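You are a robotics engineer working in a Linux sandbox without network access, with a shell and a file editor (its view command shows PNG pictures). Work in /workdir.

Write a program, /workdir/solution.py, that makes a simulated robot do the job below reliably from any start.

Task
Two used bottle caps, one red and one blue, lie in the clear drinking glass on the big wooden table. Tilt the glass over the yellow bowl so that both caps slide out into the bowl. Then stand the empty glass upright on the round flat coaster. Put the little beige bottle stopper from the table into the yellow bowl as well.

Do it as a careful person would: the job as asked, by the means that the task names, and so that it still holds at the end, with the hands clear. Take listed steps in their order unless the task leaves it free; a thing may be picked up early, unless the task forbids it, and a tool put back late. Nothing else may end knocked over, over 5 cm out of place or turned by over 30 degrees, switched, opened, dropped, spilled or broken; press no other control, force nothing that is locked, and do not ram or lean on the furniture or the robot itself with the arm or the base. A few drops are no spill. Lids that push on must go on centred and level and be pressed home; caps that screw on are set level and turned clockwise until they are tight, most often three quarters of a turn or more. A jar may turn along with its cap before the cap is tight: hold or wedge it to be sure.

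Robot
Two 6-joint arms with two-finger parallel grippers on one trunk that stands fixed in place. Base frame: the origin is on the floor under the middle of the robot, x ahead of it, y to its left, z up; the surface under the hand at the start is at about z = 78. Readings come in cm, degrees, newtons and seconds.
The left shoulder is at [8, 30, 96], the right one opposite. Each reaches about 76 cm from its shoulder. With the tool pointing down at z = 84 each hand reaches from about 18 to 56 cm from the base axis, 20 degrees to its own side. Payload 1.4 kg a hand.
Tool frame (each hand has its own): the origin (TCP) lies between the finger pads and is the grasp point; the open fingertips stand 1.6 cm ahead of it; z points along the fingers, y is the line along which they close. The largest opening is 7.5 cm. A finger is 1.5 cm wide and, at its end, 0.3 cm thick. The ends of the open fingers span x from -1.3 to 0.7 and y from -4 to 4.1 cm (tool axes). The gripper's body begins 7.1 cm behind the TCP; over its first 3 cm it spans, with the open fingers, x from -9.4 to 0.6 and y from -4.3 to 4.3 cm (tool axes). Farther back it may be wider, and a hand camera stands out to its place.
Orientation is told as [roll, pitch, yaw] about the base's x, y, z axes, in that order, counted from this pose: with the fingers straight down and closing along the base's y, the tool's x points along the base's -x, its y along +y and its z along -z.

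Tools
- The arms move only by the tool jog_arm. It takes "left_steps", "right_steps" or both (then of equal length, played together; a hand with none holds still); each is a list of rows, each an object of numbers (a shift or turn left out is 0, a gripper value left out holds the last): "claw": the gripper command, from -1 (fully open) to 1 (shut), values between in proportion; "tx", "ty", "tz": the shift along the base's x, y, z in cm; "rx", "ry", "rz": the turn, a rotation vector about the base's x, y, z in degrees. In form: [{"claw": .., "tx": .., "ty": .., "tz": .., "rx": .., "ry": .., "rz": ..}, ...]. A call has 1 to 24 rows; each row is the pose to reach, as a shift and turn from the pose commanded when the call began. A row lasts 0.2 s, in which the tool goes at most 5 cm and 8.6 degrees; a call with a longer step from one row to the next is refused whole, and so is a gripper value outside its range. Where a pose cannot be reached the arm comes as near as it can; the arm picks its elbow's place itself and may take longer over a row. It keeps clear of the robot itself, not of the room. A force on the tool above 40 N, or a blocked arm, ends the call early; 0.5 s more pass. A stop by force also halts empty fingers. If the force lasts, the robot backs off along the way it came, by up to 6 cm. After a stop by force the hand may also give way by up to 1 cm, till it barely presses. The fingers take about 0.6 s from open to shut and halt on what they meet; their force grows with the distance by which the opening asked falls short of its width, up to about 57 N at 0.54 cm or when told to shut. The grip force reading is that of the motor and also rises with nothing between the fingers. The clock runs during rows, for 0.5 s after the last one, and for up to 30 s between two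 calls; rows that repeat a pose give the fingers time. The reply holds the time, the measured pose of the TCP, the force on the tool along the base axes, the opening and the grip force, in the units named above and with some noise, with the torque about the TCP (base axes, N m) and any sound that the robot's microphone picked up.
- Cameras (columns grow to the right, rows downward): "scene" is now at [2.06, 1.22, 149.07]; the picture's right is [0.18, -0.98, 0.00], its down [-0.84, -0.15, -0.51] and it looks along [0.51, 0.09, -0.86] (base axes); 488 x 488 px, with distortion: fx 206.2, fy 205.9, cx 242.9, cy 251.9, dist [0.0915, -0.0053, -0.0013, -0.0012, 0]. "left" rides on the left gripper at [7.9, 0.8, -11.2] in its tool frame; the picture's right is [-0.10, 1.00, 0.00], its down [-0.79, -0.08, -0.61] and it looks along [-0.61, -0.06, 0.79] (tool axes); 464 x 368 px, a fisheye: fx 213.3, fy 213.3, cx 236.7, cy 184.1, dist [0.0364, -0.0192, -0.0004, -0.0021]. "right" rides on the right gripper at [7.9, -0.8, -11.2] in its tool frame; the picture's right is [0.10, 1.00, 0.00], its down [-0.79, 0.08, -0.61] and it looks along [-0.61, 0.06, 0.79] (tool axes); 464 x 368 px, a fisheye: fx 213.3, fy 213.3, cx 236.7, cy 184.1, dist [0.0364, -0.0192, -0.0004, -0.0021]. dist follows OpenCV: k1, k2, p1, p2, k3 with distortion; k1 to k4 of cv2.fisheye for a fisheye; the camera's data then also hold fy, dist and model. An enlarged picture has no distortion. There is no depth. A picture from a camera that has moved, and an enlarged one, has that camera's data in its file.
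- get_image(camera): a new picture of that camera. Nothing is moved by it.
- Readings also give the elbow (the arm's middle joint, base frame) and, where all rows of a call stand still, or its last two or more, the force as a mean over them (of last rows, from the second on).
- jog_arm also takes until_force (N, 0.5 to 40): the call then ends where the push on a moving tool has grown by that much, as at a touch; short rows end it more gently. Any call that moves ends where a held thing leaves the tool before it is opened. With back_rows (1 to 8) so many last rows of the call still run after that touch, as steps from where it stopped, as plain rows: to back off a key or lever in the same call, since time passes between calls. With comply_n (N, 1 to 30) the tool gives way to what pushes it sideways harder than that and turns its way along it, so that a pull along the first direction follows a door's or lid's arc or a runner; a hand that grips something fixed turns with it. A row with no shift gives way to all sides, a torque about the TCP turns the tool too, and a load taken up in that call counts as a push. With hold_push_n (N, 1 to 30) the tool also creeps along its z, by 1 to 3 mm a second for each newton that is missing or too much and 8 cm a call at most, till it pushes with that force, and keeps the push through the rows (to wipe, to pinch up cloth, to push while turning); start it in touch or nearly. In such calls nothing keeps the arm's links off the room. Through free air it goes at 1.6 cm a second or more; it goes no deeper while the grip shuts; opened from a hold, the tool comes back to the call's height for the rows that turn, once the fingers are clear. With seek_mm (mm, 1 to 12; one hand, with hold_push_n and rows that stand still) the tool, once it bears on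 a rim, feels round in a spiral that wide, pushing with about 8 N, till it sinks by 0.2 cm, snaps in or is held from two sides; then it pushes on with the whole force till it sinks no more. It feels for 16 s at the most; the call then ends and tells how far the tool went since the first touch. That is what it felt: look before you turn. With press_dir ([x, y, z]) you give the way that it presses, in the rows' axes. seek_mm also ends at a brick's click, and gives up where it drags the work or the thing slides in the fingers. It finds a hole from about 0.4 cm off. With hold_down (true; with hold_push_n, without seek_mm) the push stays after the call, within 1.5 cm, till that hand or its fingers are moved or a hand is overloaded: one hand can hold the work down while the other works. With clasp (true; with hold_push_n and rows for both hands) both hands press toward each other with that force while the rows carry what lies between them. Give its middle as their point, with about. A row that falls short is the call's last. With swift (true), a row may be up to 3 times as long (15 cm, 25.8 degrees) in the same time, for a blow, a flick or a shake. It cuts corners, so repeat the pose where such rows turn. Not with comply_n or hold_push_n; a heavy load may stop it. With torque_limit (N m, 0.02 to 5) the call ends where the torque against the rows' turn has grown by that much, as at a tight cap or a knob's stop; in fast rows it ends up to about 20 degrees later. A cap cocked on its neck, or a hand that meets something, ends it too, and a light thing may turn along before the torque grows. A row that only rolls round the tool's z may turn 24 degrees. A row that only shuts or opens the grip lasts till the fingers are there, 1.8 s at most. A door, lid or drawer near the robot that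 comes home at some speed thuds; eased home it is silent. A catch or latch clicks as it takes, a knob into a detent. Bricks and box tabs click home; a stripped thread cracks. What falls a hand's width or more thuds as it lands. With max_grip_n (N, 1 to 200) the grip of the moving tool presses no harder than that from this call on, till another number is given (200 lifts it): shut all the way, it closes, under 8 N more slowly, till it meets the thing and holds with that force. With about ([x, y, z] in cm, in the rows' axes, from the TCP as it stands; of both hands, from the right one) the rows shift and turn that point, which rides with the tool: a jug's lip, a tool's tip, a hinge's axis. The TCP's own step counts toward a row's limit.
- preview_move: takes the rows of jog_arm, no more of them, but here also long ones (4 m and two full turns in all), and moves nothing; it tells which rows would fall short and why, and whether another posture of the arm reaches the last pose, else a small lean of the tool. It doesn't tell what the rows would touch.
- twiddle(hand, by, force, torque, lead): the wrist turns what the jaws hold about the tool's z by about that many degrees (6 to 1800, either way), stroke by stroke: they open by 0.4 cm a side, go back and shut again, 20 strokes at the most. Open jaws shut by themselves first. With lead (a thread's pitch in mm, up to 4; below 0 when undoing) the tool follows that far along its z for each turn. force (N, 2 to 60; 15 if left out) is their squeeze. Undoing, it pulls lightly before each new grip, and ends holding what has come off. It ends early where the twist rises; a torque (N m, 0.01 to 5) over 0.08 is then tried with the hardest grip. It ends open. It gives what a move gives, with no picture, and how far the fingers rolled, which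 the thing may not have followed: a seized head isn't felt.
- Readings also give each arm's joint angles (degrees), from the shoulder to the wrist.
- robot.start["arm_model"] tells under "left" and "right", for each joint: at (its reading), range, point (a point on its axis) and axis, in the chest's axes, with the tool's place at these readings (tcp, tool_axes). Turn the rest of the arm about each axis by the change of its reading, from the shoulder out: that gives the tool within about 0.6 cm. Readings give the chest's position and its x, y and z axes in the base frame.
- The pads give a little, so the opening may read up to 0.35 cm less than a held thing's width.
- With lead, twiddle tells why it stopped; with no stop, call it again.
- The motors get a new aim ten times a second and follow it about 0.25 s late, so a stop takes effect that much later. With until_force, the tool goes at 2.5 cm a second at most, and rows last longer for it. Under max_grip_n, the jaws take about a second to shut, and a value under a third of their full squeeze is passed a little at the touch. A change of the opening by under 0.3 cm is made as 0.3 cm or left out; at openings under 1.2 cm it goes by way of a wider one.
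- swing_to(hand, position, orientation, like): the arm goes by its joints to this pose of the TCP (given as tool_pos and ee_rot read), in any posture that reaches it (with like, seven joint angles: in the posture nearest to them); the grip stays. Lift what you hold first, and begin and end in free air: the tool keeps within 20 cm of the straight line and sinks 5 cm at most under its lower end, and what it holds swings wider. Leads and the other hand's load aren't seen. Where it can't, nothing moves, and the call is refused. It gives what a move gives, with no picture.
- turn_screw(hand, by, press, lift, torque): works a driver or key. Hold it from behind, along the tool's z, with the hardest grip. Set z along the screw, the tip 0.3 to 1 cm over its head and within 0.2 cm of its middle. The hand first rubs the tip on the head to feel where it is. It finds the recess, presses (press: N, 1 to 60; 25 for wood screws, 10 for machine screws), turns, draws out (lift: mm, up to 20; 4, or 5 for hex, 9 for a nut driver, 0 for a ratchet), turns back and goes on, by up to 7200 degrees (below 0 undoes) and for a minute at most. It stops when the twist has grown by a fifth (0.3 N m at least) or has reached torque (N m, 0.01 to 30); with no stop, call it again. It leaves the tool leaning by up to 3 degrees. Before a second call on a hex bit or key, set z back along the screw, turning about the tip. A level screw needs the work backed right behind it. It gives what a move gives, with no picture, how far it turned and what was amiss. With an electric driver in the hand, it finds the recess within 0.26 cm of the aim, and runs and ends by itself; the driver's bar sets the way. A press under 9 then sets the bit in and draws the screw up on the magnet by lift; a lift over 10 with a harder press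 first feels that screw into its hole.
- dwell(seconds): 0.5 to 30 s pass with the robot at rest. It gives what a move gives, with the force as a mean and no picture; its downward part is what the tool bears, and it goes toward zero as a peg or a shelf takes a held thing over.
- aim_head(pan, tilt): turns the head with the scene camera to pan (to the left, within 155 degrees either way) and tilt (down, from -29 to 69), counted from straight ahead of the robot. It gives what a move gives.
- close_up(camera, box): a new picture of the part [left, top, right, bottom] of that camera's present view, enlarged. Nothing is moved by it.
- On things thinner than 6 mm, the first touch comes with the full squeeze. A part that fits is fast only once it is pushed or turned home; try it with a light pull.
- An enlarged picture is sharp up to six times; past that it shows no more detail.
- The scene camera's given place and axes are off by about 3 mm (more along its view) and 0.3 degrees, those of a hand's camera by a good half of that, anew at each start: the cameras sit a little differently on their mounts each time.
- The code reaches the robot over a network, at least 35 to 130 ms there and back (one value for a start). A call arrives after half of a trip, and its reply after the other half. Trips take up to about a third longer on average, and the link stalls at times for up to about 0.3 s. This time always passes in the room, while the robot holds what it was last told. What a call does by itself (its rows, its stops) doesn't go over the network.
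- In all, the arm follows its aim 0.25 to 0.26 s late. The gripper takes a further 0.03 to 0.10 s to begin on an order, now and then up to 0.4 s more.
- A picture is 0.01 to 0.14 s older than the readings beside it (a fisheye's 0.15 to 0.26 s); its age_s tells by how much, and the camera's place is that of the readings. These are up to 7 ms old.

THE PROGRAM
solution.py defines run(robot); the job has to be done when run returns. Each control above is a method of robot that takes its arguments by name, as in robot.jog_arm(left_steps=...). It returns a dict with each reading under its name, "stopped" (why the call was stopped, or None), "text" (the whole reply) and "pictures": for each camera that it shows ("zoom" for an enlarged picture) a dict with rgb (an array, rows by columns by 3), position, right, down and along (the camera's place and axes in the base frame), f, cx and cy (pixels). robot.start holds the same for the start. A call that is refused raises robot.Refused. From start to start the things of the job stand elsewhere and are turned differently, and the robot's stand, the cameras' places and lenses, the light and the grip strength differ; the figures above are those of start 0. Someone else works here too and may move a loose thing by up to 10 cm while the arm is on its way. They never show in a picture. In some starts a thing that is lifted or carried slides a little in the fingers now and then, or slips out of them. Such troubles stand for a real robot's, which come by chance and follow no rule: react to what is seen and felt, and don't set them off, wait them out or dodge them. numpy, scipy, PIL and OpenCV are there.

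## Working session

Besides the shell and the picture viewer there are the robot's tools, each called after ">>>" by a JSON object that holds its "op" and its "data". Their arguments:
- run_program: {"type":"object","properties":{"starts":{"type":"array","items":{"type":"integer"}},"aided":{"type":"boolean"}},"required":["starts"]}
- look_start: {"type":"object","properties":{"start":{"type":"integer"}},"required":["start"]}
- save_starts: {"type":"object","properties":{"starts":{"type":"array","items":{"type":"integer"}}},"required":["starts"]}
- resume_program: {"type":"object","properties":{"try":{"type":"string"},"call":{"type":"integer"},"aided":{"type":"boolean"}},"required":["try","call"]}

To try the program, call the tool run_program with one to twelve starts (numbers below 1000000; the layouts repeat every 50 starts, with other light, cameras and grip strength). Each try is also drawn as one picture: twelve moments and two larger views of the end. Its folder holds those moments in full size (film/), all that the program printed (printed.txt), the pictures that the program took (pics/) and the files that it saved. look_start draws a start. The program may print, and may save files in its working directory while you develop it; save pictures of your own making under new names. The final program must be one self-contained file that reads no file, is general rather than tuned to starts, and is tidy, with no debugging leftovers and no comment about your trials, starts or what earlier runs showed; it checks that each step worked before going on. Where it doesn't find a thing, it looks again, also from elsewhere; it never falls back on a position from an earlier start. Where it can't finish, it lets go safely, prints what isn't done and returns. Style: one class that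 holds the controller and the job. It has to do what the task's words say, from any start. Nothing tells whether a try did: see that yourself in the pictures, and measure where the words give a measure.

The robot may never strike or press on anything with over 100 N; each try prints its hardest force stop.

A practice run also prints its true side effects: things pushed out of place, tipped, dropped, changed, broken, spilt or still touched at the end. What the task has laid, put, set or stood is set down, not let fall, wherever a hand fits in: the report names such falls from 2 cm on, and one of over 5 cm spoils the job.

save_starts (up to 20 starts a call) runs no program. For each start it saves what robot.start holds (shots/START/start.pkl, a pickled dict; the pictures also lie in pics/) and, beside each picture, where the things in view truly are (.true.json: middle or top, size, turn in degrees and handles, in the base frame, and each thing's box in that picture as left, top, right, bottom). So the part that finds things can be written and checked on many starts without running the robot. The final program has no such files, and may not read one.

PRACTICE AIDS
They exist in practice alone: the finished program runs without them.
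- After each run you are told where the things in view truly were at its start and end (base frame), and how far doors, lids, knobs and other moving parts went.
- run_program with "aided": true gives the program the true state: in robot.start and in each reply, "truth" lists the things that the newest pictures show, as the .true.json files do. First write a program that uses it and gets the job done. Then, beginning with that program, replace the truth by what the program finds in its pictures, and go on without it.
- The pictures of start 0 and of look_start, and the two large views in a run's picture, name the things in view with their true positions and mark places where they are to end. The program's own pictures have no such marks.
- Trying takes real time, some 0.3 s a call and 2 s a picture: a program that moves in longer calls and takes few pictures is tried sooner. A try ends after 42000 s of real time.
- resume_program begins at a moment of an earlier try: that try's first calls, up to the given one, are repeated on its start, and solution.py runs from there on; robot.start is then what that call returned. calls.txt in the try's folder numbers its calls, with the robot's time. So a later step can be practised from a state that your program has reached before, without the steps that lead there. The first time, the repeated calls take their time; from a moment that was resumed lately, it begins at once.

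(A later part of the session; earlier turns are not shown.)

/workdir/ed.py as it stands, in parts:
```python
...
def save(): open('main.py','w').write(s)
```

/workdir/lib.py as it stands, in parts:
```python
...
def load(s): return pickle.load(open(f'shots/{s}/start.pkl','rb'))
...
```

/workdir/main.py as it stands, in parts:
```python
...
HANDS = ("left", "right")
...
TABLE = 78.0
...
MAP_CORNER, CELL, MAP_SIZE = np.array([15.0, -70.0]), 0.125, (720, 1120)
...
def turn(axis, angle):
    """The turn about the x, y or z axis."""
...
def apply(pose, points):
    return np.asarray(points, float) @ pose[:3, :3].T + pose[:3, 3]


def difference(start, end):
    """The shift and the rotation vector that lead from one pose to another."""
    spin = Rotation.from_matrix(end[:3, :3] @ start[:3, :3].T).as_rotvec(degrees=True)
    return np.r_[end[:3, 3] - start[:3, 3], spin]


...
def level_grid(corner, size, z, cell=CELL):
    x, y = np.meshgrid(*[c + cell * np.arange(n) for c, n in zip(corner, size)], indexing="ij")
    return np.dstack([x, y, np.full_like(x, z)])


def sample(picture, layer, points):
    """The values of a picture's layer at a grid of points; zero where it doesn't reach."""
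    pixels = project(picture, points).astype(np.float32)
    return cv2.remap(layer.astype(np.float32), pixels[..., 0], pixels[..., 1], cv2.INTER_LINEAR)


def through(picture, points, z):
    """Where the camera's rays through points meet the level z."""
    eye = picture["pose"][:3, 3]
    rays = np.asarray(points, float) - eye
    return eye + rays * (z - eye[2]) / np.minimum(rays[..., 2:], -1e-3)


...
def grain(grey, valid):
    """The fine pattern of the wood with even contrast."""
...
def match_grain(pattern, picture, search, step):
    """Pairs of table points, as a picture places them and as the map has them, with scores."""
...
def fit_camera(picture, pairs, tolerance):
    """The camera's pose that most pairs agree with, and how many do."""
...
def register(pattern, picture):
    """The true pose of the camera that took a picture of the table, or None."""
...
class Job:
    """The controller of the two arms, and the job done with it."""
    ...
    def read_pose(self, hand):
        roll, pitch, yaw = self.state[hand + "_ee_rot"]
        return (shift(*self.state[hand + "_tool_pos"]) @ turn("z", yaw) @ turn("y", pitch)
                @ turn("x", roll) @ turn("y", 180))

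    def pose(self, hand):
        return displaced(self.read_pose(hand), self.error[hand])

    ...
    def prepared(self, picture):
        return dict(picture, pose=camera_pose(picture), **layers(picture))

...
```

View /workdir/v/m1.png

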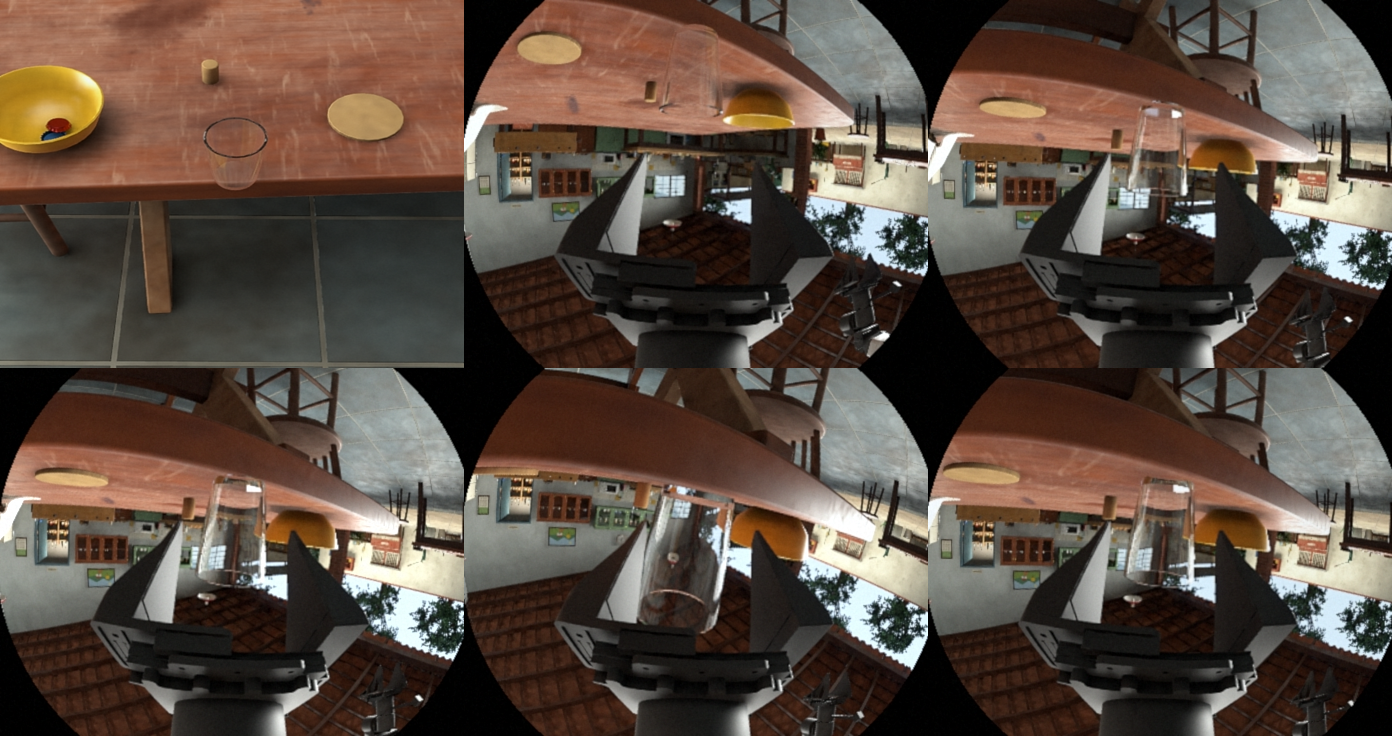

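```bash
cd /workdir; cat > t66.py <<'E'
import re,glob
import numpy as np
np.set_printoptions(linewidth=220,suppress=True,precision=1)
rows=[]
for d in sorted(glob.glob('runs/01[0-9]_*')+glob.glob('runs/02*')):
    try: t=open(d+'/trace.txt').read().split('\n')
    except Exception: continue
    last={}
    for l in t:
        if '>> survey' in l: last={}
        m=re.match(r'(\d+)\s+sight (\w+) -> pic (\w+) \[(.*?)\]',l)
        if m:
            e=np.array([float(x) for x in m[4].split(',')]); ok=m[3]=='True'
            j=np.linalg.norm(e[3:]-last[m[2]][3:]) if m[2] in last else 0
            rows.append((d[5:],int(m[1]),m[2],ok,e,np.linalg.norm(e[:3]),np.linalg.norm(e[3:]),j)); last[m[2]]=e
ok=[r for r in rows if r[3]]
print(len(rows),len(ok))
for k,n in ((5,'shift'),(6,'rot'),(7,'jump')):
    print(n,np.percentile([r[k] for r in ok],[50,90,99,99.9]))
    for r in sorted(ok,key=lambda r:-r[k])[:10]: print('  ',r[0],r[1],r[2],r[4],round(r[k],1))
E
python t66.py
cat > t67.py <<'E'
import pickle,types,sys
from main import *
import main
from PIL import Image
np.set_printoptions(linewidth=220,suppress=True,precision=2)
ims=[]
for run,ks in (('028_start231',(61,64,67)),('028_start181',(61,64,67))):
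    log=pickle.load(open(f'runs/{run}/log.pkl','rb')); J=Job(types.SimpleNamespace(start=log[0][1]))
    pictures=[J.prepared(log[k][1]['pictures']['zoom']) for k in (56,57,58)]
    grid=level_grid(MAP_CORNER,MAP_SIZE,TABLE)
    seen=[sample(p, cv2.erode(p["wood"].astype(np.uint8), np.ones((5, 5))), grid) > 0.99 for p in pictures]
    total=sum(grain(sample(p, p["grey"], grid), valid) for p, valid in zip(pictures, seen))
    pattern=(total / np.maximum(sum(seen), 1)).astype(np.float32)
    for k in ks:
        n,r,st=log[k]; J.state=st; J.error=r['job']['error']; p=J.prepared(r['pictures'][n]); read=J.read_pose(n); mount=np.linalg.inv(read)@p['pose']; p['pose']=J.pose(n)@mount
        f=register(pattern,p); im=cv2.cvtColor(np.uint8(np.clip(128+40*pattern,0,255)),cv2.COLOR_GRAY2RGB)
        cv2.circle(im,tuple(((p['pose'][:2,3]-MAP_CORNER)/CELL)[::-1].astype(int).tolist()),6,(0,0,255),-1)
        if f is not None:
            pairs=match_grain(pattern,dict(p,pose=f),5,11); print(run,k,len(pairs),difference(read,f@np.linalg.inv(mount)),'eye',f[:3,3],'score',np.percentile(pairs[:,6],[25,50,75]))
            for q in pairs: cv2.circle(im,tuple(((q[3:5]-MAP_CORNER)/CELL)[::-1].astype(int).tolist()),3,(0,255,0) if np.linalg.norm(q[:2]-q[3:5])<.2 else (255,0,0),-1)
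        ims.append(im[100:500,300:820][::-1,::-1])
Image.fromarray(np.vstack([np.hstack(ims[:3]),np.hstack(ims[3:])])).save('v/m1.png')
E
python t67.py
```

```text
5798 5708
shift [0.8 1.5 2.3 3.4]
   025_start262 521 right [-0.6 -0.9 -3.8 -1.8  6.3  1.1] 3.9
   025_start262 386 right [-0.6 -0.9 -3.6 -1.8  6.3  1.2] 3.8
   025_start262 43 left [-0.2  1.2 -3.4  0.4  6.4 -0.2] 3.6
   028_start139 67 right [ 1.9 -1.1 -2.7 -5.8  4.  -0.4] 3.5
   016_start162 141 left [-0.4  1.2 -3.1  0.2  5.6  0. ] 3.4
   028_start139 74 right [ 1.8 -0.9 -2.7 -5.8  4.  -0.6] 3.4
   028_start139 70 right [ 1.8 -1.  -2.7 -5.9  4.1 -0.5] 3.4
   028_start139 64 right [ 1.5 -1.1 -2.6 -5.6  4.  -0.5] 3.2
   013_start104 63 right [ 0.9 -0.3 -3.1 -2.6  6.4 -0.3] 3.2
   013_start104 66 right [ 1.  -0.3 -3.  -2.5  6.2 -0.6] 3.1
rot [2.9 5.2 6.6 7.5]
   028_start231 67 right [ 1.2  0.9  2.3  2.2 11.9 -0.6] 12.2
   028_start181 67 right [ 2.3  1.   1.4  0.5  8.6 -4.8] 9.8
   023_start221 59 right [-0.4  0.1  0.8  6.2 -4.1 -2.3] 7.8
   023_start221 50 right [-0.   0.4  0.8  6.2 -4.1 -2.3] 7.8
   023_start221 52 right [-0.2  0.6  0.8  6.2 -4.2 -2.1] 7.8
   010_start21 84 right [-0.2 -0.2 -0.1  2.6 -5.  -5. ] 7.5
   023_start221 48 right [ 0.   0.4  0.9  6.  -3.8 -2.5] 7.5
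   010_start21 69 right [-0.1 -0.3  0.2  2.7 -5.  -4.7] 7.4
   028_start139 70 right [ 1.8 -1.  -2.7 -5.9  4.1 -0.5] 7.2
   028_start139 74 right [ 1.8 -0.9 -2.7 -5.8  4.  -0.6] 7.1
jump [0.3 2.2 5.4 5.8]
   028_start181 67 right [ 2.3  1.   1.4  0.5  8.6 -4.8] 11.4
   028_start231 67 right [ 1.2  0.9  2.3  2.2 11.9 -0.6] 10.4
   023_start221 44 right [ 0.2 -0.4  0.6  1.3 -5.7 -4. ] 6.3
   023_start221 106 right [ 0.2 -0.4  0.6  1.4 -5.6 -4. ] 6.0
   010_start22 25 left [-0.1 -0.7 -0.2  0.7  1.3 -4.9] 6.0
   024_start219 115 left [-0.1  0.2 -0.5 -3.6  2.5  3. ] 6.0
   022_start205 834 left [ 0.2 -0.1 -0.3 -3.5  2.4  3.2] 5.8
   022_start205 725 left [ 0.2 -0.1 -0.4 -3.5  2.4  3.2] 5.8
   020_start205 163 left [ 0.2 -0.2 -0.3 -3.4  2.3  3.2] 5.8
   023_start205 92 left [ 0.2 -0.2 -0.3 -3.4  2.3  3.2] 5.8
028_start231 61 185 [-0.14  0.82  0.98  2.85 -1.34  0.09] eye [ 31.43 -12.78  92.39] score [0.65 0.84 0.92]
028_start231 64 54 [ 0.2   1.05  1.56  2.83  1.53 -0.14] eye [ 31.34 -13.55  85.99] score [0.76 0.82 0.88]
028_start231 67 48 [ 1.17  0.91  2.34  2.22 11.93 -0.63] eye [ 34.98 -12.03  86.55] score [0.47 0.77 0.85]
028_start181 61 190 [-0.35  0.44  1.37  2.96 -1.31  0.43] eye [ 31.21 -13.5   92.46] score [0.65 0.8  0.88]
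028_start181 67 34 [ 2.31  1.01  1.35  0.53  8.59 -4.77] eye [ 36.05 -10.9   85.81] score [0.64 0.76 0.8 ]
```

View /workdir/v/m1.png

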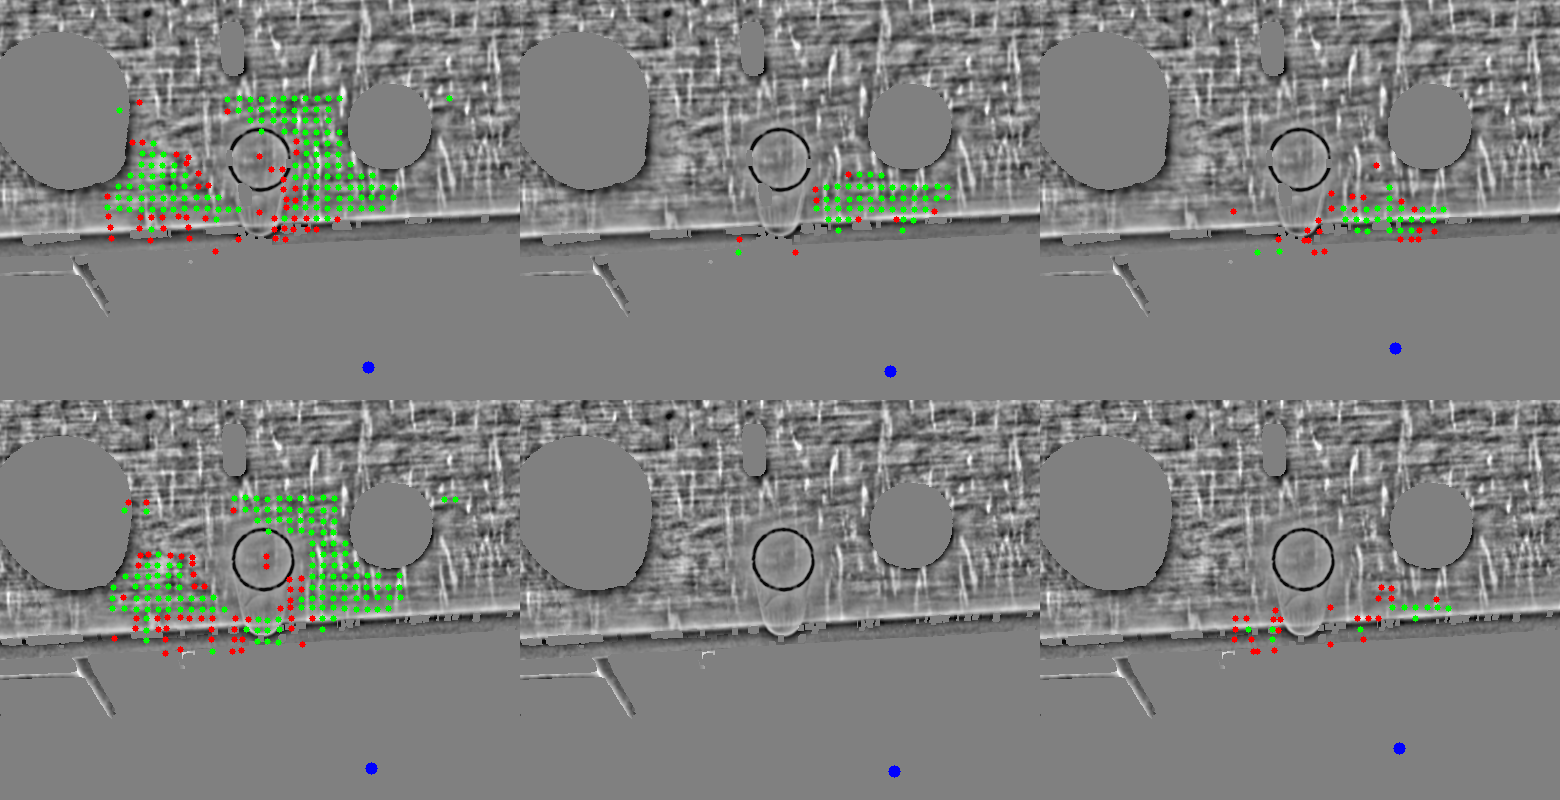

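```bash
cd /workdir; cat > t68.py <<'E'
import pickle,types,sys,glob
from main import *
import main
from multiprocessing import Pool
np.set_printoptions(linewidth=220,suppress=True,precision=2)
grid=level_grid(MAP_CORNER,MAP_SIZE,TABLE)
def table_margin(pictures):
    top=sum(sample(p,p["wood"]|p["tan"]|p["yellow"],grid) for p in pictures)>0.5
    _,labels,stats,_=cv2.connectedComponentsWithStats(np.uint8(~top))
    return cv2.distanceTransform(np.uint8(top|(stats[labels,cv2.CC_STAT_AREA]*CELL**2<150)),cv2.DIST_L2,5)*CELL
def reg(pattern,picture):
    for nod in (0,4,-4,8,-8):
        trial=dict(picture,pose=picture["pose"]@turn("x",nod))
        for search,step,tol in ((28,14,.5),(12,14,.3),(5,11,.2)):
            pairs=match_grain(pattern,trial,search,step)
            if len(pairs)<8: break
            old=trial['pose']; trial["pose"],agreeing=fit_camera(trial,pairs,tol)
        else:
            if agreeing>=max(14,0.6*len(pairs)):
                miss=np.linalg.norm((through(trial,apply(trial['pose']@np.linalg.inv(old),pairs[:,:3]),TABLE)-pairs[:,3:6])[:,:2],axis=1)
                return trial["pose"],agreeing,np.sqrt(np.linalg.eigvalsh(np.cov(pairs[miss<.2,3:5].T))[0]),nod
    return None
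def one(d):
    cv2.setNumThreads(1)
    log=pickle.load(open(d+'/log.pkl','rb')); J=Job(types.SimpleNamespace(start=log[0][1])); out=[]; M=None
    for k,(n,r,st) in enumerate(log[:175]):
        if n=='close_up' and log[k-1][0]==log[k-2][0]=='close_up' and (k+1==len(log) or log[k+1][0]!='close_up'):
            pictures=[J.prepared(log[j][1]['pictures']['zoom']) for j in (k-2,k-1,k)]
            seen=[sample(p, cv2.erode(p["wood"].astype(np.uint8), np.ones((5, 5))), grid) > 0.99 for p in pictures]
            margin=table_margin(pictures); pats=[]
            if M is None: M=np.uint8(np.clip(margin[::4,::4]*12,0,255))
            for cut in (-1,3):
                s2=[s&(margin>cut) for s in seen]
                total=sum(grain(sample(p, p["grey"], grid), valid) for p, valid in zip(pictures, s2))
                pats.append((total / np.maximum(sum(s2), 1)).astype(np.float32))
        if n in HANDS:
            J.state=st; J.error=r['job']['error']; p=J.prepared(r['pictures'][n]); read=J.read_pose(n); mount=np.linalg.inv(read)@p['pose']; p['pose']=J.pose(n)@mount
            res=[reg(pat,p) for pat in pats]
            out.append((d[5:],k,n,J.error[n],p['pose'][:3,3],[None if f is None else (difference(read,f[0]@np.linalg.inv(mount)),*f[1:]) for f in res]))
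    return out,M
if __name__=='__main__':
    ds=sorted(glob.glob('runs/028_*')+glob.glob('runs/026_*')+['runs/025_start253','runs/025_start273','runs/025_start262','runs/023_start221'])
    with Pool(2) as p: res=p.map(one,ds,1)
    pickle.dump(res,open('reg2.pkl','wb'))
E
time OMP_NUM_THREADS=1 OPENBLAS_NUM_THREADS=1 timeout 570 python t68.py
```

```text
real	5m33.307s
user	10m41.037s
sys	0m5.971s
```

```bash
cd /workdir; cat > t69.py <<'E'
import pickle,numpy as np,cv2
from PIL import Image
np.set_printoptions(linewidth=220,suppress=True,precision=1)
res=pickle.load(open('reg2.pkl','rb')); rows=[x for r,_ in res for x in r]
print(len(rows),'fail old',sum(r[5][0] is None for r in rows),'new',sum(r[5][1] is None for r in rows))
for i in (0,1):
    ok=[r for r in rows if r[5][i]]; print('spread',np.percentile([r[5][i][2] for r in ok],[0,0.5,1,2,5,10,50]).round(2).tolist())
    for r in sorted(ok,key=lambda r:r[5][i][2])[:14]: print('  ',r[0],r[1],r[2],r[4],'prev',r[3],'now',r[5][i][0],r[5][i][1],round(r[5][i][2],2),r[5][i][3])
print('differences')
both=[(np.linalg.norm((r[5][0][0]-r[5][1][0])[:3]),np.linalg.norm((r[5][0][0]-r[5][1][0])[3:]),r) for r in rows if r[5][0] and r[5][1]]
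print(np.percentile([b[0] for b in both],[50,90,99]).round(2).tolist(),np.percentile([b[1] for b in both],[50,90,99]).round(2).tolist())
for a,b,r in sorted(both,key=lambda x:-x[0])[:12]: print('  ',r[0],r[1],r[4],'prev',r[3],'old',r[5][0][0],r[5][0][1],'new',r[5][1][0],r[5][1][1],round(r[5][1][2],2))
print('only one')
for r in rows:
    if (r[5][0] is None)!=(r[5][1] is None): print('  ',r[0],r[1],r[4],'prev',r[3],[None if f is None else (f[0],f[1],round(f[2],2)) for f in r[5]])
Ms=[m[::-1,::-1] for _,m in res][:25]
Image.fromarray(np.vstack([np.hstack(Ms[i:i+5]) for i in range(0,25,5)])).save('v/m1.png')
E
python t69.py
```

```text
672 fail old 19 new 17
spread [1.14, 1.34, 1.41, 1.5, 1.73, 2.04, 5.97]
   028_start181 67 right [ 33.9 -12.5  83.5] prev [-0.3  0.4  1.4  3.  -1.3  0.4] now [ 2.3  1.   1.3  0.5  8.6 -4.8] 18 1.14 4
   028_start231 88 right [ 36.1 -10.2  83.6] prev [0.2 1.  1.3 2.9 1.2 0.2] now [0.4 0.7 1.2 3.3 1.6 0.7] 22 1.18 4
   028_start131 72 right [ 32.6 -18.3  84.9] prev [-1.2 -0.   1.   2.6 -1.5  0.7] now [-0.4  0.2  1.4  2.3  1.5 -0.7] 45 1.27 0
   028_start81 75 right [ 36.  -16.2  83.6] prev [-0.4  0.   1.4  2.3 -0.  -1.1] now [-0.2 -0.1  1.3  2.1  1.1 -1.6] 38 1.34 0
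   028_start131 65 right [ 30.9 -14.4  85. ] prev [-1.2 -0.2  1.   2.7 -1.2  0.5] now [-0.8 -0.   1.3  2.5  0.4 -0.5] 33 1.34 0
   028_start81 113 left [55.5  8.7 81.2] prev [-0.1 -0.4 -0.8  1.1  1.6  1.6] now [-0.1 -0.4 -0.8  0.9  1.4  1.7] 31 1.38 0
   026_start309 79 right [ 50.  -13.5  81.8] prev [-0.4  0.5  0.6  0.7 -1.2 -0.9] now [-0.4  0.4  0.5  0.9 -1.2 -0.8] 25 1.4 0
   028_start331 114 left [55.6  9.5 81.3] prev [-0.5  0.3 -0.9  1.2  1.7  1.6] now [-0.5  0.3 -0.9  1.2  1.6  1.7] 33 1.41 0
   028_start231 131 left [56.8  9.6 81.3] prev [ 1.   0.8 -0.9  1.5  1.6  1.6] now [ 0.9  0.6 -0.9  1.6  1.3  1.8] 32 1.43 0
   028_start181 132 left [56.6  9.3 81.4] prev [ 0.5  0.5 -1.   1.3  1.6  1.9] now [ 0.5  0.5 -1.   1.4  1.4  2.2] 37 1.47 0
   028_start381 114 left [56.6  9.3 81.3] prev [ 0.5  0.6 -0.8  1.3  1.3  1.8] now [ 0.6  0.7 -0.7  1.2  1.2  2. ] 36 1.47 0
   028_start381 78 right [44.1 -9.5 81.8] prev [ 0.2  0.6  1.   2.6  0.3 -0.3] now [0.  0.5 0.8 3.3 0.4 1. ] 23 1.48 0
   026_start268 69 right [ 42.7 -20.5  82.5] prev [-0.1 -0.   0.5  0.3 -0.8  1.9] now [-0.1 -0.1  0.5  0.5 -1.3  2.2] 37 1.5 0
   028_start331 78 right [ 43.6 -11.7  81.9] prev [-0.7  0.3  1.1  2.6  0.  -0.5] now [-0.8  0.2  1.   2.8 -0.2 -0.1] 30 1.5 0
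spread [0.97, 1.25, 1.36, 1.44, 1.63, 1.86, 5.89]
   028_start131 79 right [ 41.2 -14.1  81.9] prev [-0.4  0.2  1.4  2.3  1.5 -0.7] now [ 2.  -1.2  1.3  4.2  8.   3.6] 14 0.97 0
   028_start131 65 right [ 30.9 -14.4  85. ] prev [-1.2 -0.2  1.   2.7 -1.2  0.5] now [-1.1 -0.2  1.2  2.7 -0.5  0.3] 33 1.09 0
   028_start231 88 right [ 36.1 -10.2  83.6] prev [0.2 1.  1.3 2.9 1.2 0.2] now [ 0.7  1.1  1.3  1.8  4.2 -1.3] 27 1.23 0
   028_start131 75 right [ 35.8 -16.7  83.7] prev [-0.4  0.2  1.4  2.3  1.5 -0.7] now [ 0.8  0.4  1.4  0.5  6.7 -5. ] 17 1.24 4
   028_start181 87 right [ 31.1 -13.5  84.8] prev [-0.3 -0.   1.5  3.8 -0.6  1. ] now [ 7.8 -0.5  0.6 11.2  5.8 18.7] 14 1.26 -4
   026_start312 74 right [ 35.8 -20.8  81.9] prev [ 0.4  0.1 -1.1 -1.4  4.1  0.8] now [-0.1  0.1 -1.2 -1.2  2.5  1.5] 26 1.28 0
   028_start81 75 right [ 36.  -16.2  83.6] prev [-0.4  0.   1.4  2.3 -0.  -1.1] now [ 0.3  0.2  1.4  1.4  3.3 -3.2] 25 1.35 0
   028_start131 72 right [ 32.6 -18.3  84.9] prev [-1.2 -0.   1.   2.6 -1.5  0.7] now [-1.1  0.   1.2  2.5 -1.1  0.3] 50 1.37 0
   028_start81 113 left [55.5  8.7 81.2] prev [-0.1 -0.4 -0.8  1.1  1.6  1.6] now [-0.1 -0.4 -0.8  0.9  1.4  1.7] 31 1.38 0
   026_start309 79 right [ 50.  -13.5  81.8] prev [-0.4  0.5  0.6  0.7 -1.2 -0.9] now [-0.4  0.4  0.5  0.9 -1.2 -0.8] 25 1.4 0
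   028_start331 114 left [55.6  9.5 81.3] prev [-0.5  0.3 -0.9  1.2  1.7  1.6] now [-0.5  0.3 -0.9  1.2  1.6  1.7] 33 1.41 0
   028_start81 65 right [ 30.9 -14.1  84.9] prev [-0.8 -0.4  1.1  2.7 -1.4  0.1] now [ 0.2  0.2  1.3  1.8  0.8 -2.4] 23 1.43 4
   028_start231 131 left [56.8  9.6 81.3] prev [ 1.   0.8 -0.9  1.5  1.6  1.6] now [ 0.9  0.6 -0.9  1.6  1.3  1.8] 32 1.43 0
   028_start231 92 right [41.  -6.7 81.9] prev [0.4 0.7 1.2 3.3 1.6 0.7] now [ 1.3  1.   0.5  0.3  2.9 -5.3] 18 1.44 0
differences
[0.0, 0.02, 0.52] [0.01, 0.07, 2.37]
   028_start181 87 [ 31.1 -13.5  84.8] prev [-0.3 -0.   1.5  3.8 -0.6  1. ] old [0.1 0.7 1.8 2.7 2.2 0.4] 36 new [ 7.8 -0.5  0.6 11.2  5.8 18.7] 14 1.26
   028_start281 78 [39.  -8.6 82.2] prev [-0.5  0.5  1.1  3.  -1.4  0.3] old [-0.7 -1.3  3.6 11.1 25.3 12.1] 24 new [ 0.6  0.6  1.2  0.9 11.2 -1.2] 17 1.53
   028_start81 65 [ 30.9 -14.1  84.9] prev [-0.8 -0.4  1.1  2.7 -1.4  0.1] old [-0.5 -0.3  1.6  2.7  1.  -0.6] 51 new [ 0.2  0.2  1.3  1.8  0.8 -2.4] 23 1.43
   028_start131 72 [ 32.6 -18.3  84.9] prev [-1.2 -0.   1.   2.6 -1.5  0.7] old [-0.4  0.2  1.4  2.3  1.5 -0.7] 45 new [-1.1  0.   1.2  2.5 -1.1  0.3] 50 1.37
   028_start231 67 [ 33.9 -11.9  83.7] prev [ 0.2  1.1  1.6  2.8  1.5 -0.1] old [ 1.2  0.9  2.3  2.2 11.9 -0.6] 29 new [0.5 0.8 2.1 1.  8.3 1.5] 20 1.45
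   026_start312 10 [34.1  8.5 92. ] prev [0. 0. 0. 0. 0. 0.] old [-0.7  1.5 -1.7 -0.4  1.8  0.6] 74 new [-0.   1.5 -1.8 -0.5  4.5  0.4] 383 5.82
   028_start81 75 [ 36.  -16.2  83.6] prev [-0.4  0.   1.4  2.3 -0.  -1.1] old [-0.2 -0.1  1.3  2.1  1.1 -1.6] 38 new [ 0.3  0.2  1.4  1.4  3.3 -3.2] 25 1.35
   028_start231 88 [ 36.1 -10.2  83.6] prev [0.2 1.  1.3 2.9 1.2 0.2] old [0.4 0.7 1.2 3.3 1.6 0.7] 22 new [ 0.7  1.1  1.3  1.8  4.2 -1.3] 27 1.23
   028_start181 84 [ 31.7 -13.1  91.9] prev [ 2.3  1.   1.3  0.5  8.6 -4.8] old [-0.3 -0.   1.5  3.8 -0.6  1. ] 64 new [-0.5  0.3  1.3  3.  -1.3  0.7] 70 3.5
   026_start312 70 [ 29.9 -22.7  83.7] prev [ 0.1  0.3 -1.1 -1.2  3.6  1. ] old [ 0.4  0.1 -1.1 -1.4  4.1  0.8] 67 new [-0.   0.1 -1.1 -1.2  2.5  1. ] 44 1.57
   028_start131 65 [ 30.9 -14.4  85. ] prev [-1.2 -0.2  1.   2.7 -1.2  0.5] old [-0.8 -0.   1.3  2.5  0.4 -0.5] 33 new [-1.1 -0.2  1.2  2.7 -0.5  0.3] 33 1.09
   028_start331 64 [ 30.9 -14.2  85. ] prev [-1.2  0.3  1.1  2.9 -1.1  0.3] old [-0.9  0.3  1.7  3.   1.7  0.9] 56 new [-0.9  0.6  1.4  2.8  0.8 -0.1] 48 1.61
only one
   025_start262 82 [ 38.8  31.4 110.6] prev [-0.1  1.7 -0.5  2.   4.   3.5] [None, (array([-0.2, -0.1, -0.1, -3. ,  3.3,  3.5]), 142, np.float64(2.97))]
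   028_start131 75 [ 35.8 -16.7  83.7] prev [-0.4  0.2  1.4  2.3  1.5 -0.7] [None, (array([ 0.8,  0.4,  1.4,  0.5,  6.7, -5. ]), 17, np.float64(1.24))]
   028_start131 79 [ 41.2 -14.1  81.9] prev [-0.4  0.2  1.4  2.3  1.5 -0.7] [None, (array([ 2. , -1.2,  1.3,  4.2,  8. ,  3.6]), 14, np.float64(0.97))]
   028_start181 67 [ 33.9 -12.5  83.5] prev [-0.3  0.4  1.4  3.  -1.3  0.4] [(array([ 2.3,  1. ,  1.3,  0.5,  8.6, -4.8]), 18, np.float64(1.14)), None]
   028_start231 92 [41.  -6.7 81.9] prev [0.4 0.7 1.2 3.3 1.6 0.7] [None, (array([ 1.3,  1. ,  0.5,  0.3,  2.9, -5.3]), 18, np.float64(1.44))]
   028_start431 65 [ 30.8 -14.4  84.8] prev [-0.7 -0.7  1.   3.  -1.3  0.5] [(array([-0.3, -0.6,  1.6,  2.9,  1.4, -0. ]), 48, np.float64(1.94)), None]
```

View /workdir/v/m1.png

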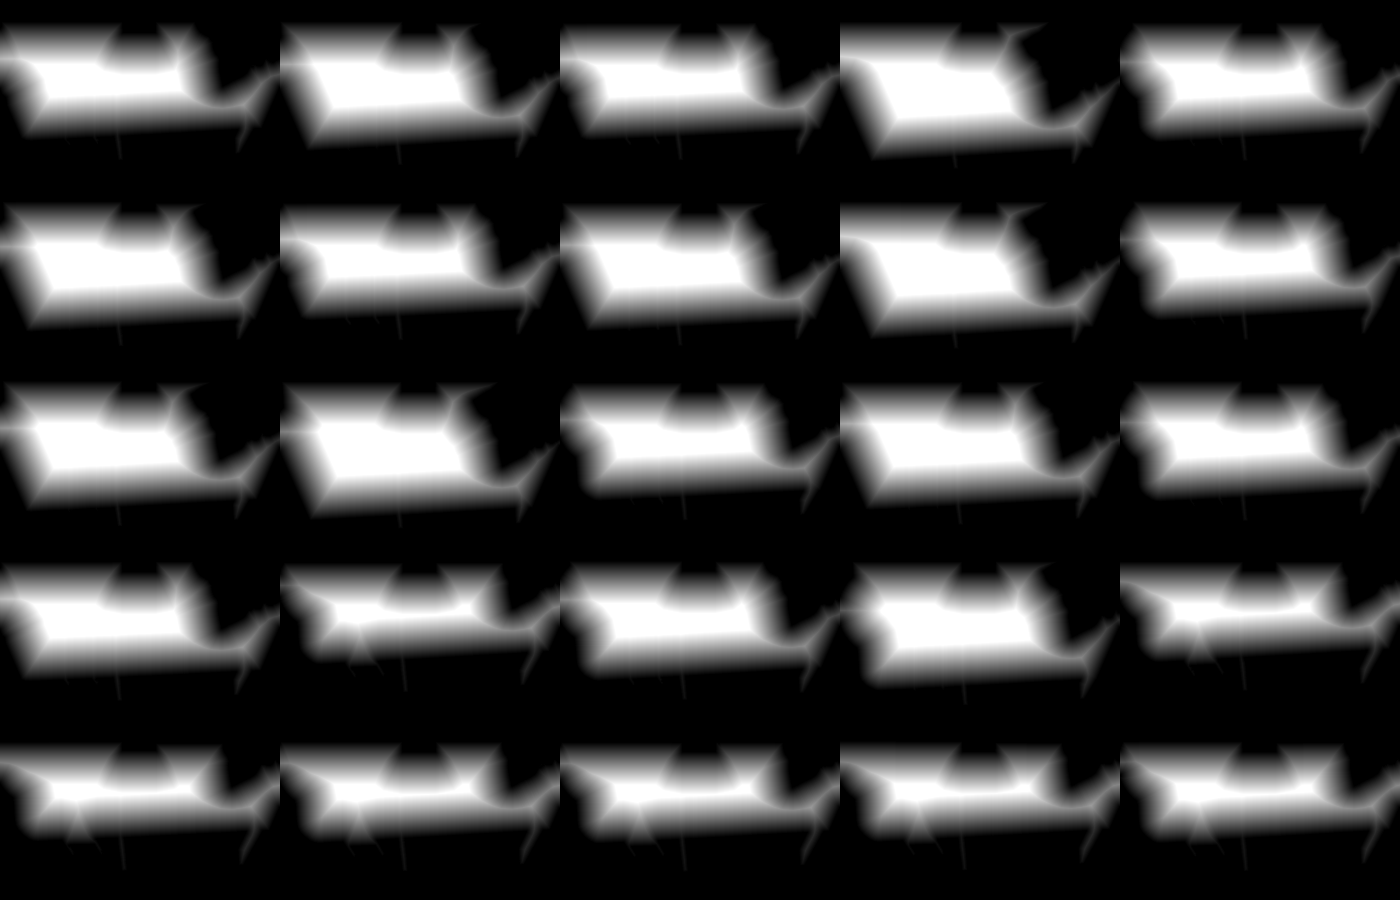

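```bash
cd /workdir; cat > t70.py <<'E'
import pickle,numpy as np
np.set_printoptions(linewidth=220,suppress=True,precision=1)
res=pickle.load(open('reg2.pkl','rb')); rows=[x for r,_ in res for x in r]
ok=[(r[5][0][1]/max(np.linalg.norm((r[5][0][0]-r[3])[3:]),.01),r) for r in rows if r[5][0]]
for q,r in sorted(ok,key=lambda x:x[0])[:22]: print(round(q,1),r[0],r[1],r[2],r[4],'prev',r[3],'now',r[5][0][0],r[5][0][1],round(r[5][0][2],2))
print('unregistered')
for r in rows:
    if r[5][0] is None: print(r[0],r[1],r[2],r[4])
for (rr,M) in res:
    xs=15+0.5*np.arange(M.shape[0]); j=int(70/0.5); print(rr[0][0],'edge at',xs[np.argmax(M[:,j]>24)]-2,end='; ')
E
python t70.py
```

```text
0.8 028_start281 78 right [39.  -8.6 82.2] prev [-0.5  0.5  1.1  3.  -1.4  0.3] now [-0.7 -1.3  3.6 11.1 25.3 12.1] 24 2.04
1.6 028_start181 67 right [ 33.9 -12.5  83.5] prev [-0.3  0.4  1.4  3.  -1.3  0.4] now [ 2.3  1.   1.3  0.5  8.6 -4.8] 18 1.14
2.8 028_start231 67 right [ 33.9 -11.9  83.7] prev [ 0.2  1.1  1.6  2.8  1.5 -0.1] now [ 1.2  0.9  2.3  2.2 11.9 -0.6] 29 1.94
5.4 028_start231 82 right [ 33.7 -11.9  91.9] prev [ 1.2  0.9  2.3  2.2 11.9 -0.6] now [-0.3  0.7  1.2  2.9 -1.1  0.3] 70 2.71
5.7 028_start181 84 right [ 31.7 -13.1  91.9] prev [ 2.3  1.   1.3  0.5  8.6 -4.8] now [-0.3 -0.   1.5  3.8 -0.6  1. ] 64 4.29
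11.6 028_start181 87 right [ 31.1 -13.5  84.8] prev [-0.3 -0.   1.5  3.8 -0.6  1. ] now [0.1 0.7 1.8 2.7 2.2 0.4] 36 1.65
13.4 028_start131 72 right [ 32.6 -18.3  84.9] prev [-1.2 -0.   1.   2.6 -1.5  0.7] now [-0.4  0.2  1.4  2.3  1.5 -0.7] 45 1.27
15.4 028_start381 78 right [44.1 -9.5 81.8] prev [ 0.2  0.6  1.   2.6  0.3 -0.3] now [0.  0.5 0.8 3.3 0.4 1. ] 23 1.48
15.8 028_start381 64 right [ 31.  -14.4  84.9] prev [-0.2  0.6  0.9  2.8 -1.3  0.2] now [ 0.4  0.9  1.4  2.6  1.4 -0.5] 44 1.66
17.3 028_start431 65 right [ 30.8 -14.4  84.8] prev [-0.7 -0.7  1.   3.  -1.3  0.5] now [-0.3 -0.6  1.6  2.9  1.4 -0. ] 48 1.94
17.4 028_start131 65 right [ 30.9 -14.4  85. ] prev [-1.2 -0.2  1.   2.7 -1.2  0.5] now [-0.8 -0.   1.3  2.5  0.4 -0.5] 33 1.34
18.1 028_start231 64 right [ 31.  -13.8  84.9] prev [-0.1  0.8  1.   2.8 -1.3  0.1] now [ 0.2  1.1  1.6  2.8  1.5 -0.1] 52 2.04
19.6 028_start331 64 right [ 30.9 -14.2  85. ] prev [-1.2  0.3  1.1  2.9 -1.1  0.3] now [-0.9  0.3  1.7  3.   1.7  0.9] 56 1.9
21.2 028_start81 65 right [ 30.9 -14.1  84.9] prev [-0.8 -0.4  1.1  2.7 -1.4  0.1] now [-0.5 -0.3  1.6  2.7  1.  -0.6] 51 1.79
21.6 025_start262 132 left [ 38.9  31.5 110.5] prev [-0.1  1.7 -0.5  2.   4.   3.5] now [-0.3  0.2 -0.3 -3.2  3.   3.3] 114 3.09
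22.2 028_start231 85 right [ 33.2 -12.2  84.9] prev [-0.3  0.7  1.2  2.9 -1.1  0.3] now [0.2 1.  1.3 2.9 1.2 0.2] 50 1.75
26.5 028_start231 88 right [ 36.1 -10.2  83.6] prev [0.2 1.  1.3 2.9 1.2 0.2] now [0.4 0.7 1.2 3.3 1.6 0.7] 22 1.18
29.4 025_start262 111 left [ 38.9  31.3 110.5] prev [-0.2  1.7 -0.5  1.9  4.   3.5] now [-0.2 -0.  -0.2 -3.   3.3  3.5] 147 2.9
30.6 028_start81 75 right [ 36.  -16.2  83.6] prev [-0.4  0.   1.4  2.3 -0.  -1.1] now [-0.2 -0.1  1.3  2.1  1.1 -1.6] 38 1.34
31.7 028_start81 72 right [ 32.8 -17.8  84.8] prev [-0.9 -0.2  1.1  2.6 -1.6  0.3] now [-0.4  0.   1.4  2.3 -0.  -1.1] 65 1.75
32.6 025_start262 43 left [51.5 -4.5 84.8] prev [ 0.5  1.  -1.9 -0.4  4.7  0.1] now [-0.2  1.2 -3.3  0.4  6.4 -0.2] 61 2.16
34.0 028_start281 67 right [ 31.4 -13.8  91.7] prev [0. 0. 0. 0. 0. 0.] now [-0.5  0.5  1.1  3.  -1.4  0.3] 113 4.51
unregistered
025_start262 63 left [ 36.7  42.5 110.8]
025_start262 82 left [ 38.8  31.4 110.6]
025_start262 88 left [ 36.7  42.5 110.9]
025_start262 117 left [ 36.7  42.5 110.8]
025_start262 138 left [ 36.5  42.6 110.8]
025_start262 163 left [ 36.7  42.6 110.6]
028_start131 75 right [ 35.8 -16.7  83.7]
028_start131 79 right [ 41.2 -14.1  81.9]
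028_start181 64 right [ 31.1 -14.3  84.9]
028_start181 72 right [39.1 -8.9 82. ]
028_start181 90 right [ 34.2 -11.4  83.6]
028_start181 94 right [39.  -8.  81.9]
028_start231 71 right [39.  -8.6 82. ]
028_start231 92 right [41.  -6.7 81.9]
028_start281 70 right [ 31.  -14.1  84.6]
028_start281 73 right [ 34.1 -12.2  83.6]
028_start431 68 right [ 33.8 -12.4  83.6]
028_start431 73 right [38.9 -9.1 82.1]
028_start81 79 right [ 41.3 -13.4  81.8]
023_start221 edge at 37.5; 025_start253 edge at 32.5; 025_start262 edge at 37.5; 025_start273 edge at 27.5; 026_start257 edge at 36.5; 026_start260 edge at 32.0; 026_start262 edge at 37.5; 026_start263 edge at 32.0; 026_start268 edge at 28.0; 026_start270 edge at 37.0; 026_start272 edge at 32.0; 026_start274 edge at 28.0; 026_start277 edge at 37.0; 026_start301 edge at 32.5; 026_start309 edge at 37.0; 026_start312 edge at 37.0; 028_start131 edge at 45.5; 028_start138 edge at 37.5; 028_start139 edge at 32.5; 028_start181 edge at 46.5; 028_start231 edge at 46.5; 028_start281 edge at 46.5; 028_start331 edge at 46.0; 028_start381 edge at 47.0; 028_start431 edge at 46.5; 028_start81 edge at 46.0; 028_start88 edge at 37.0; 028_start89 edge at 31.5; 
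```

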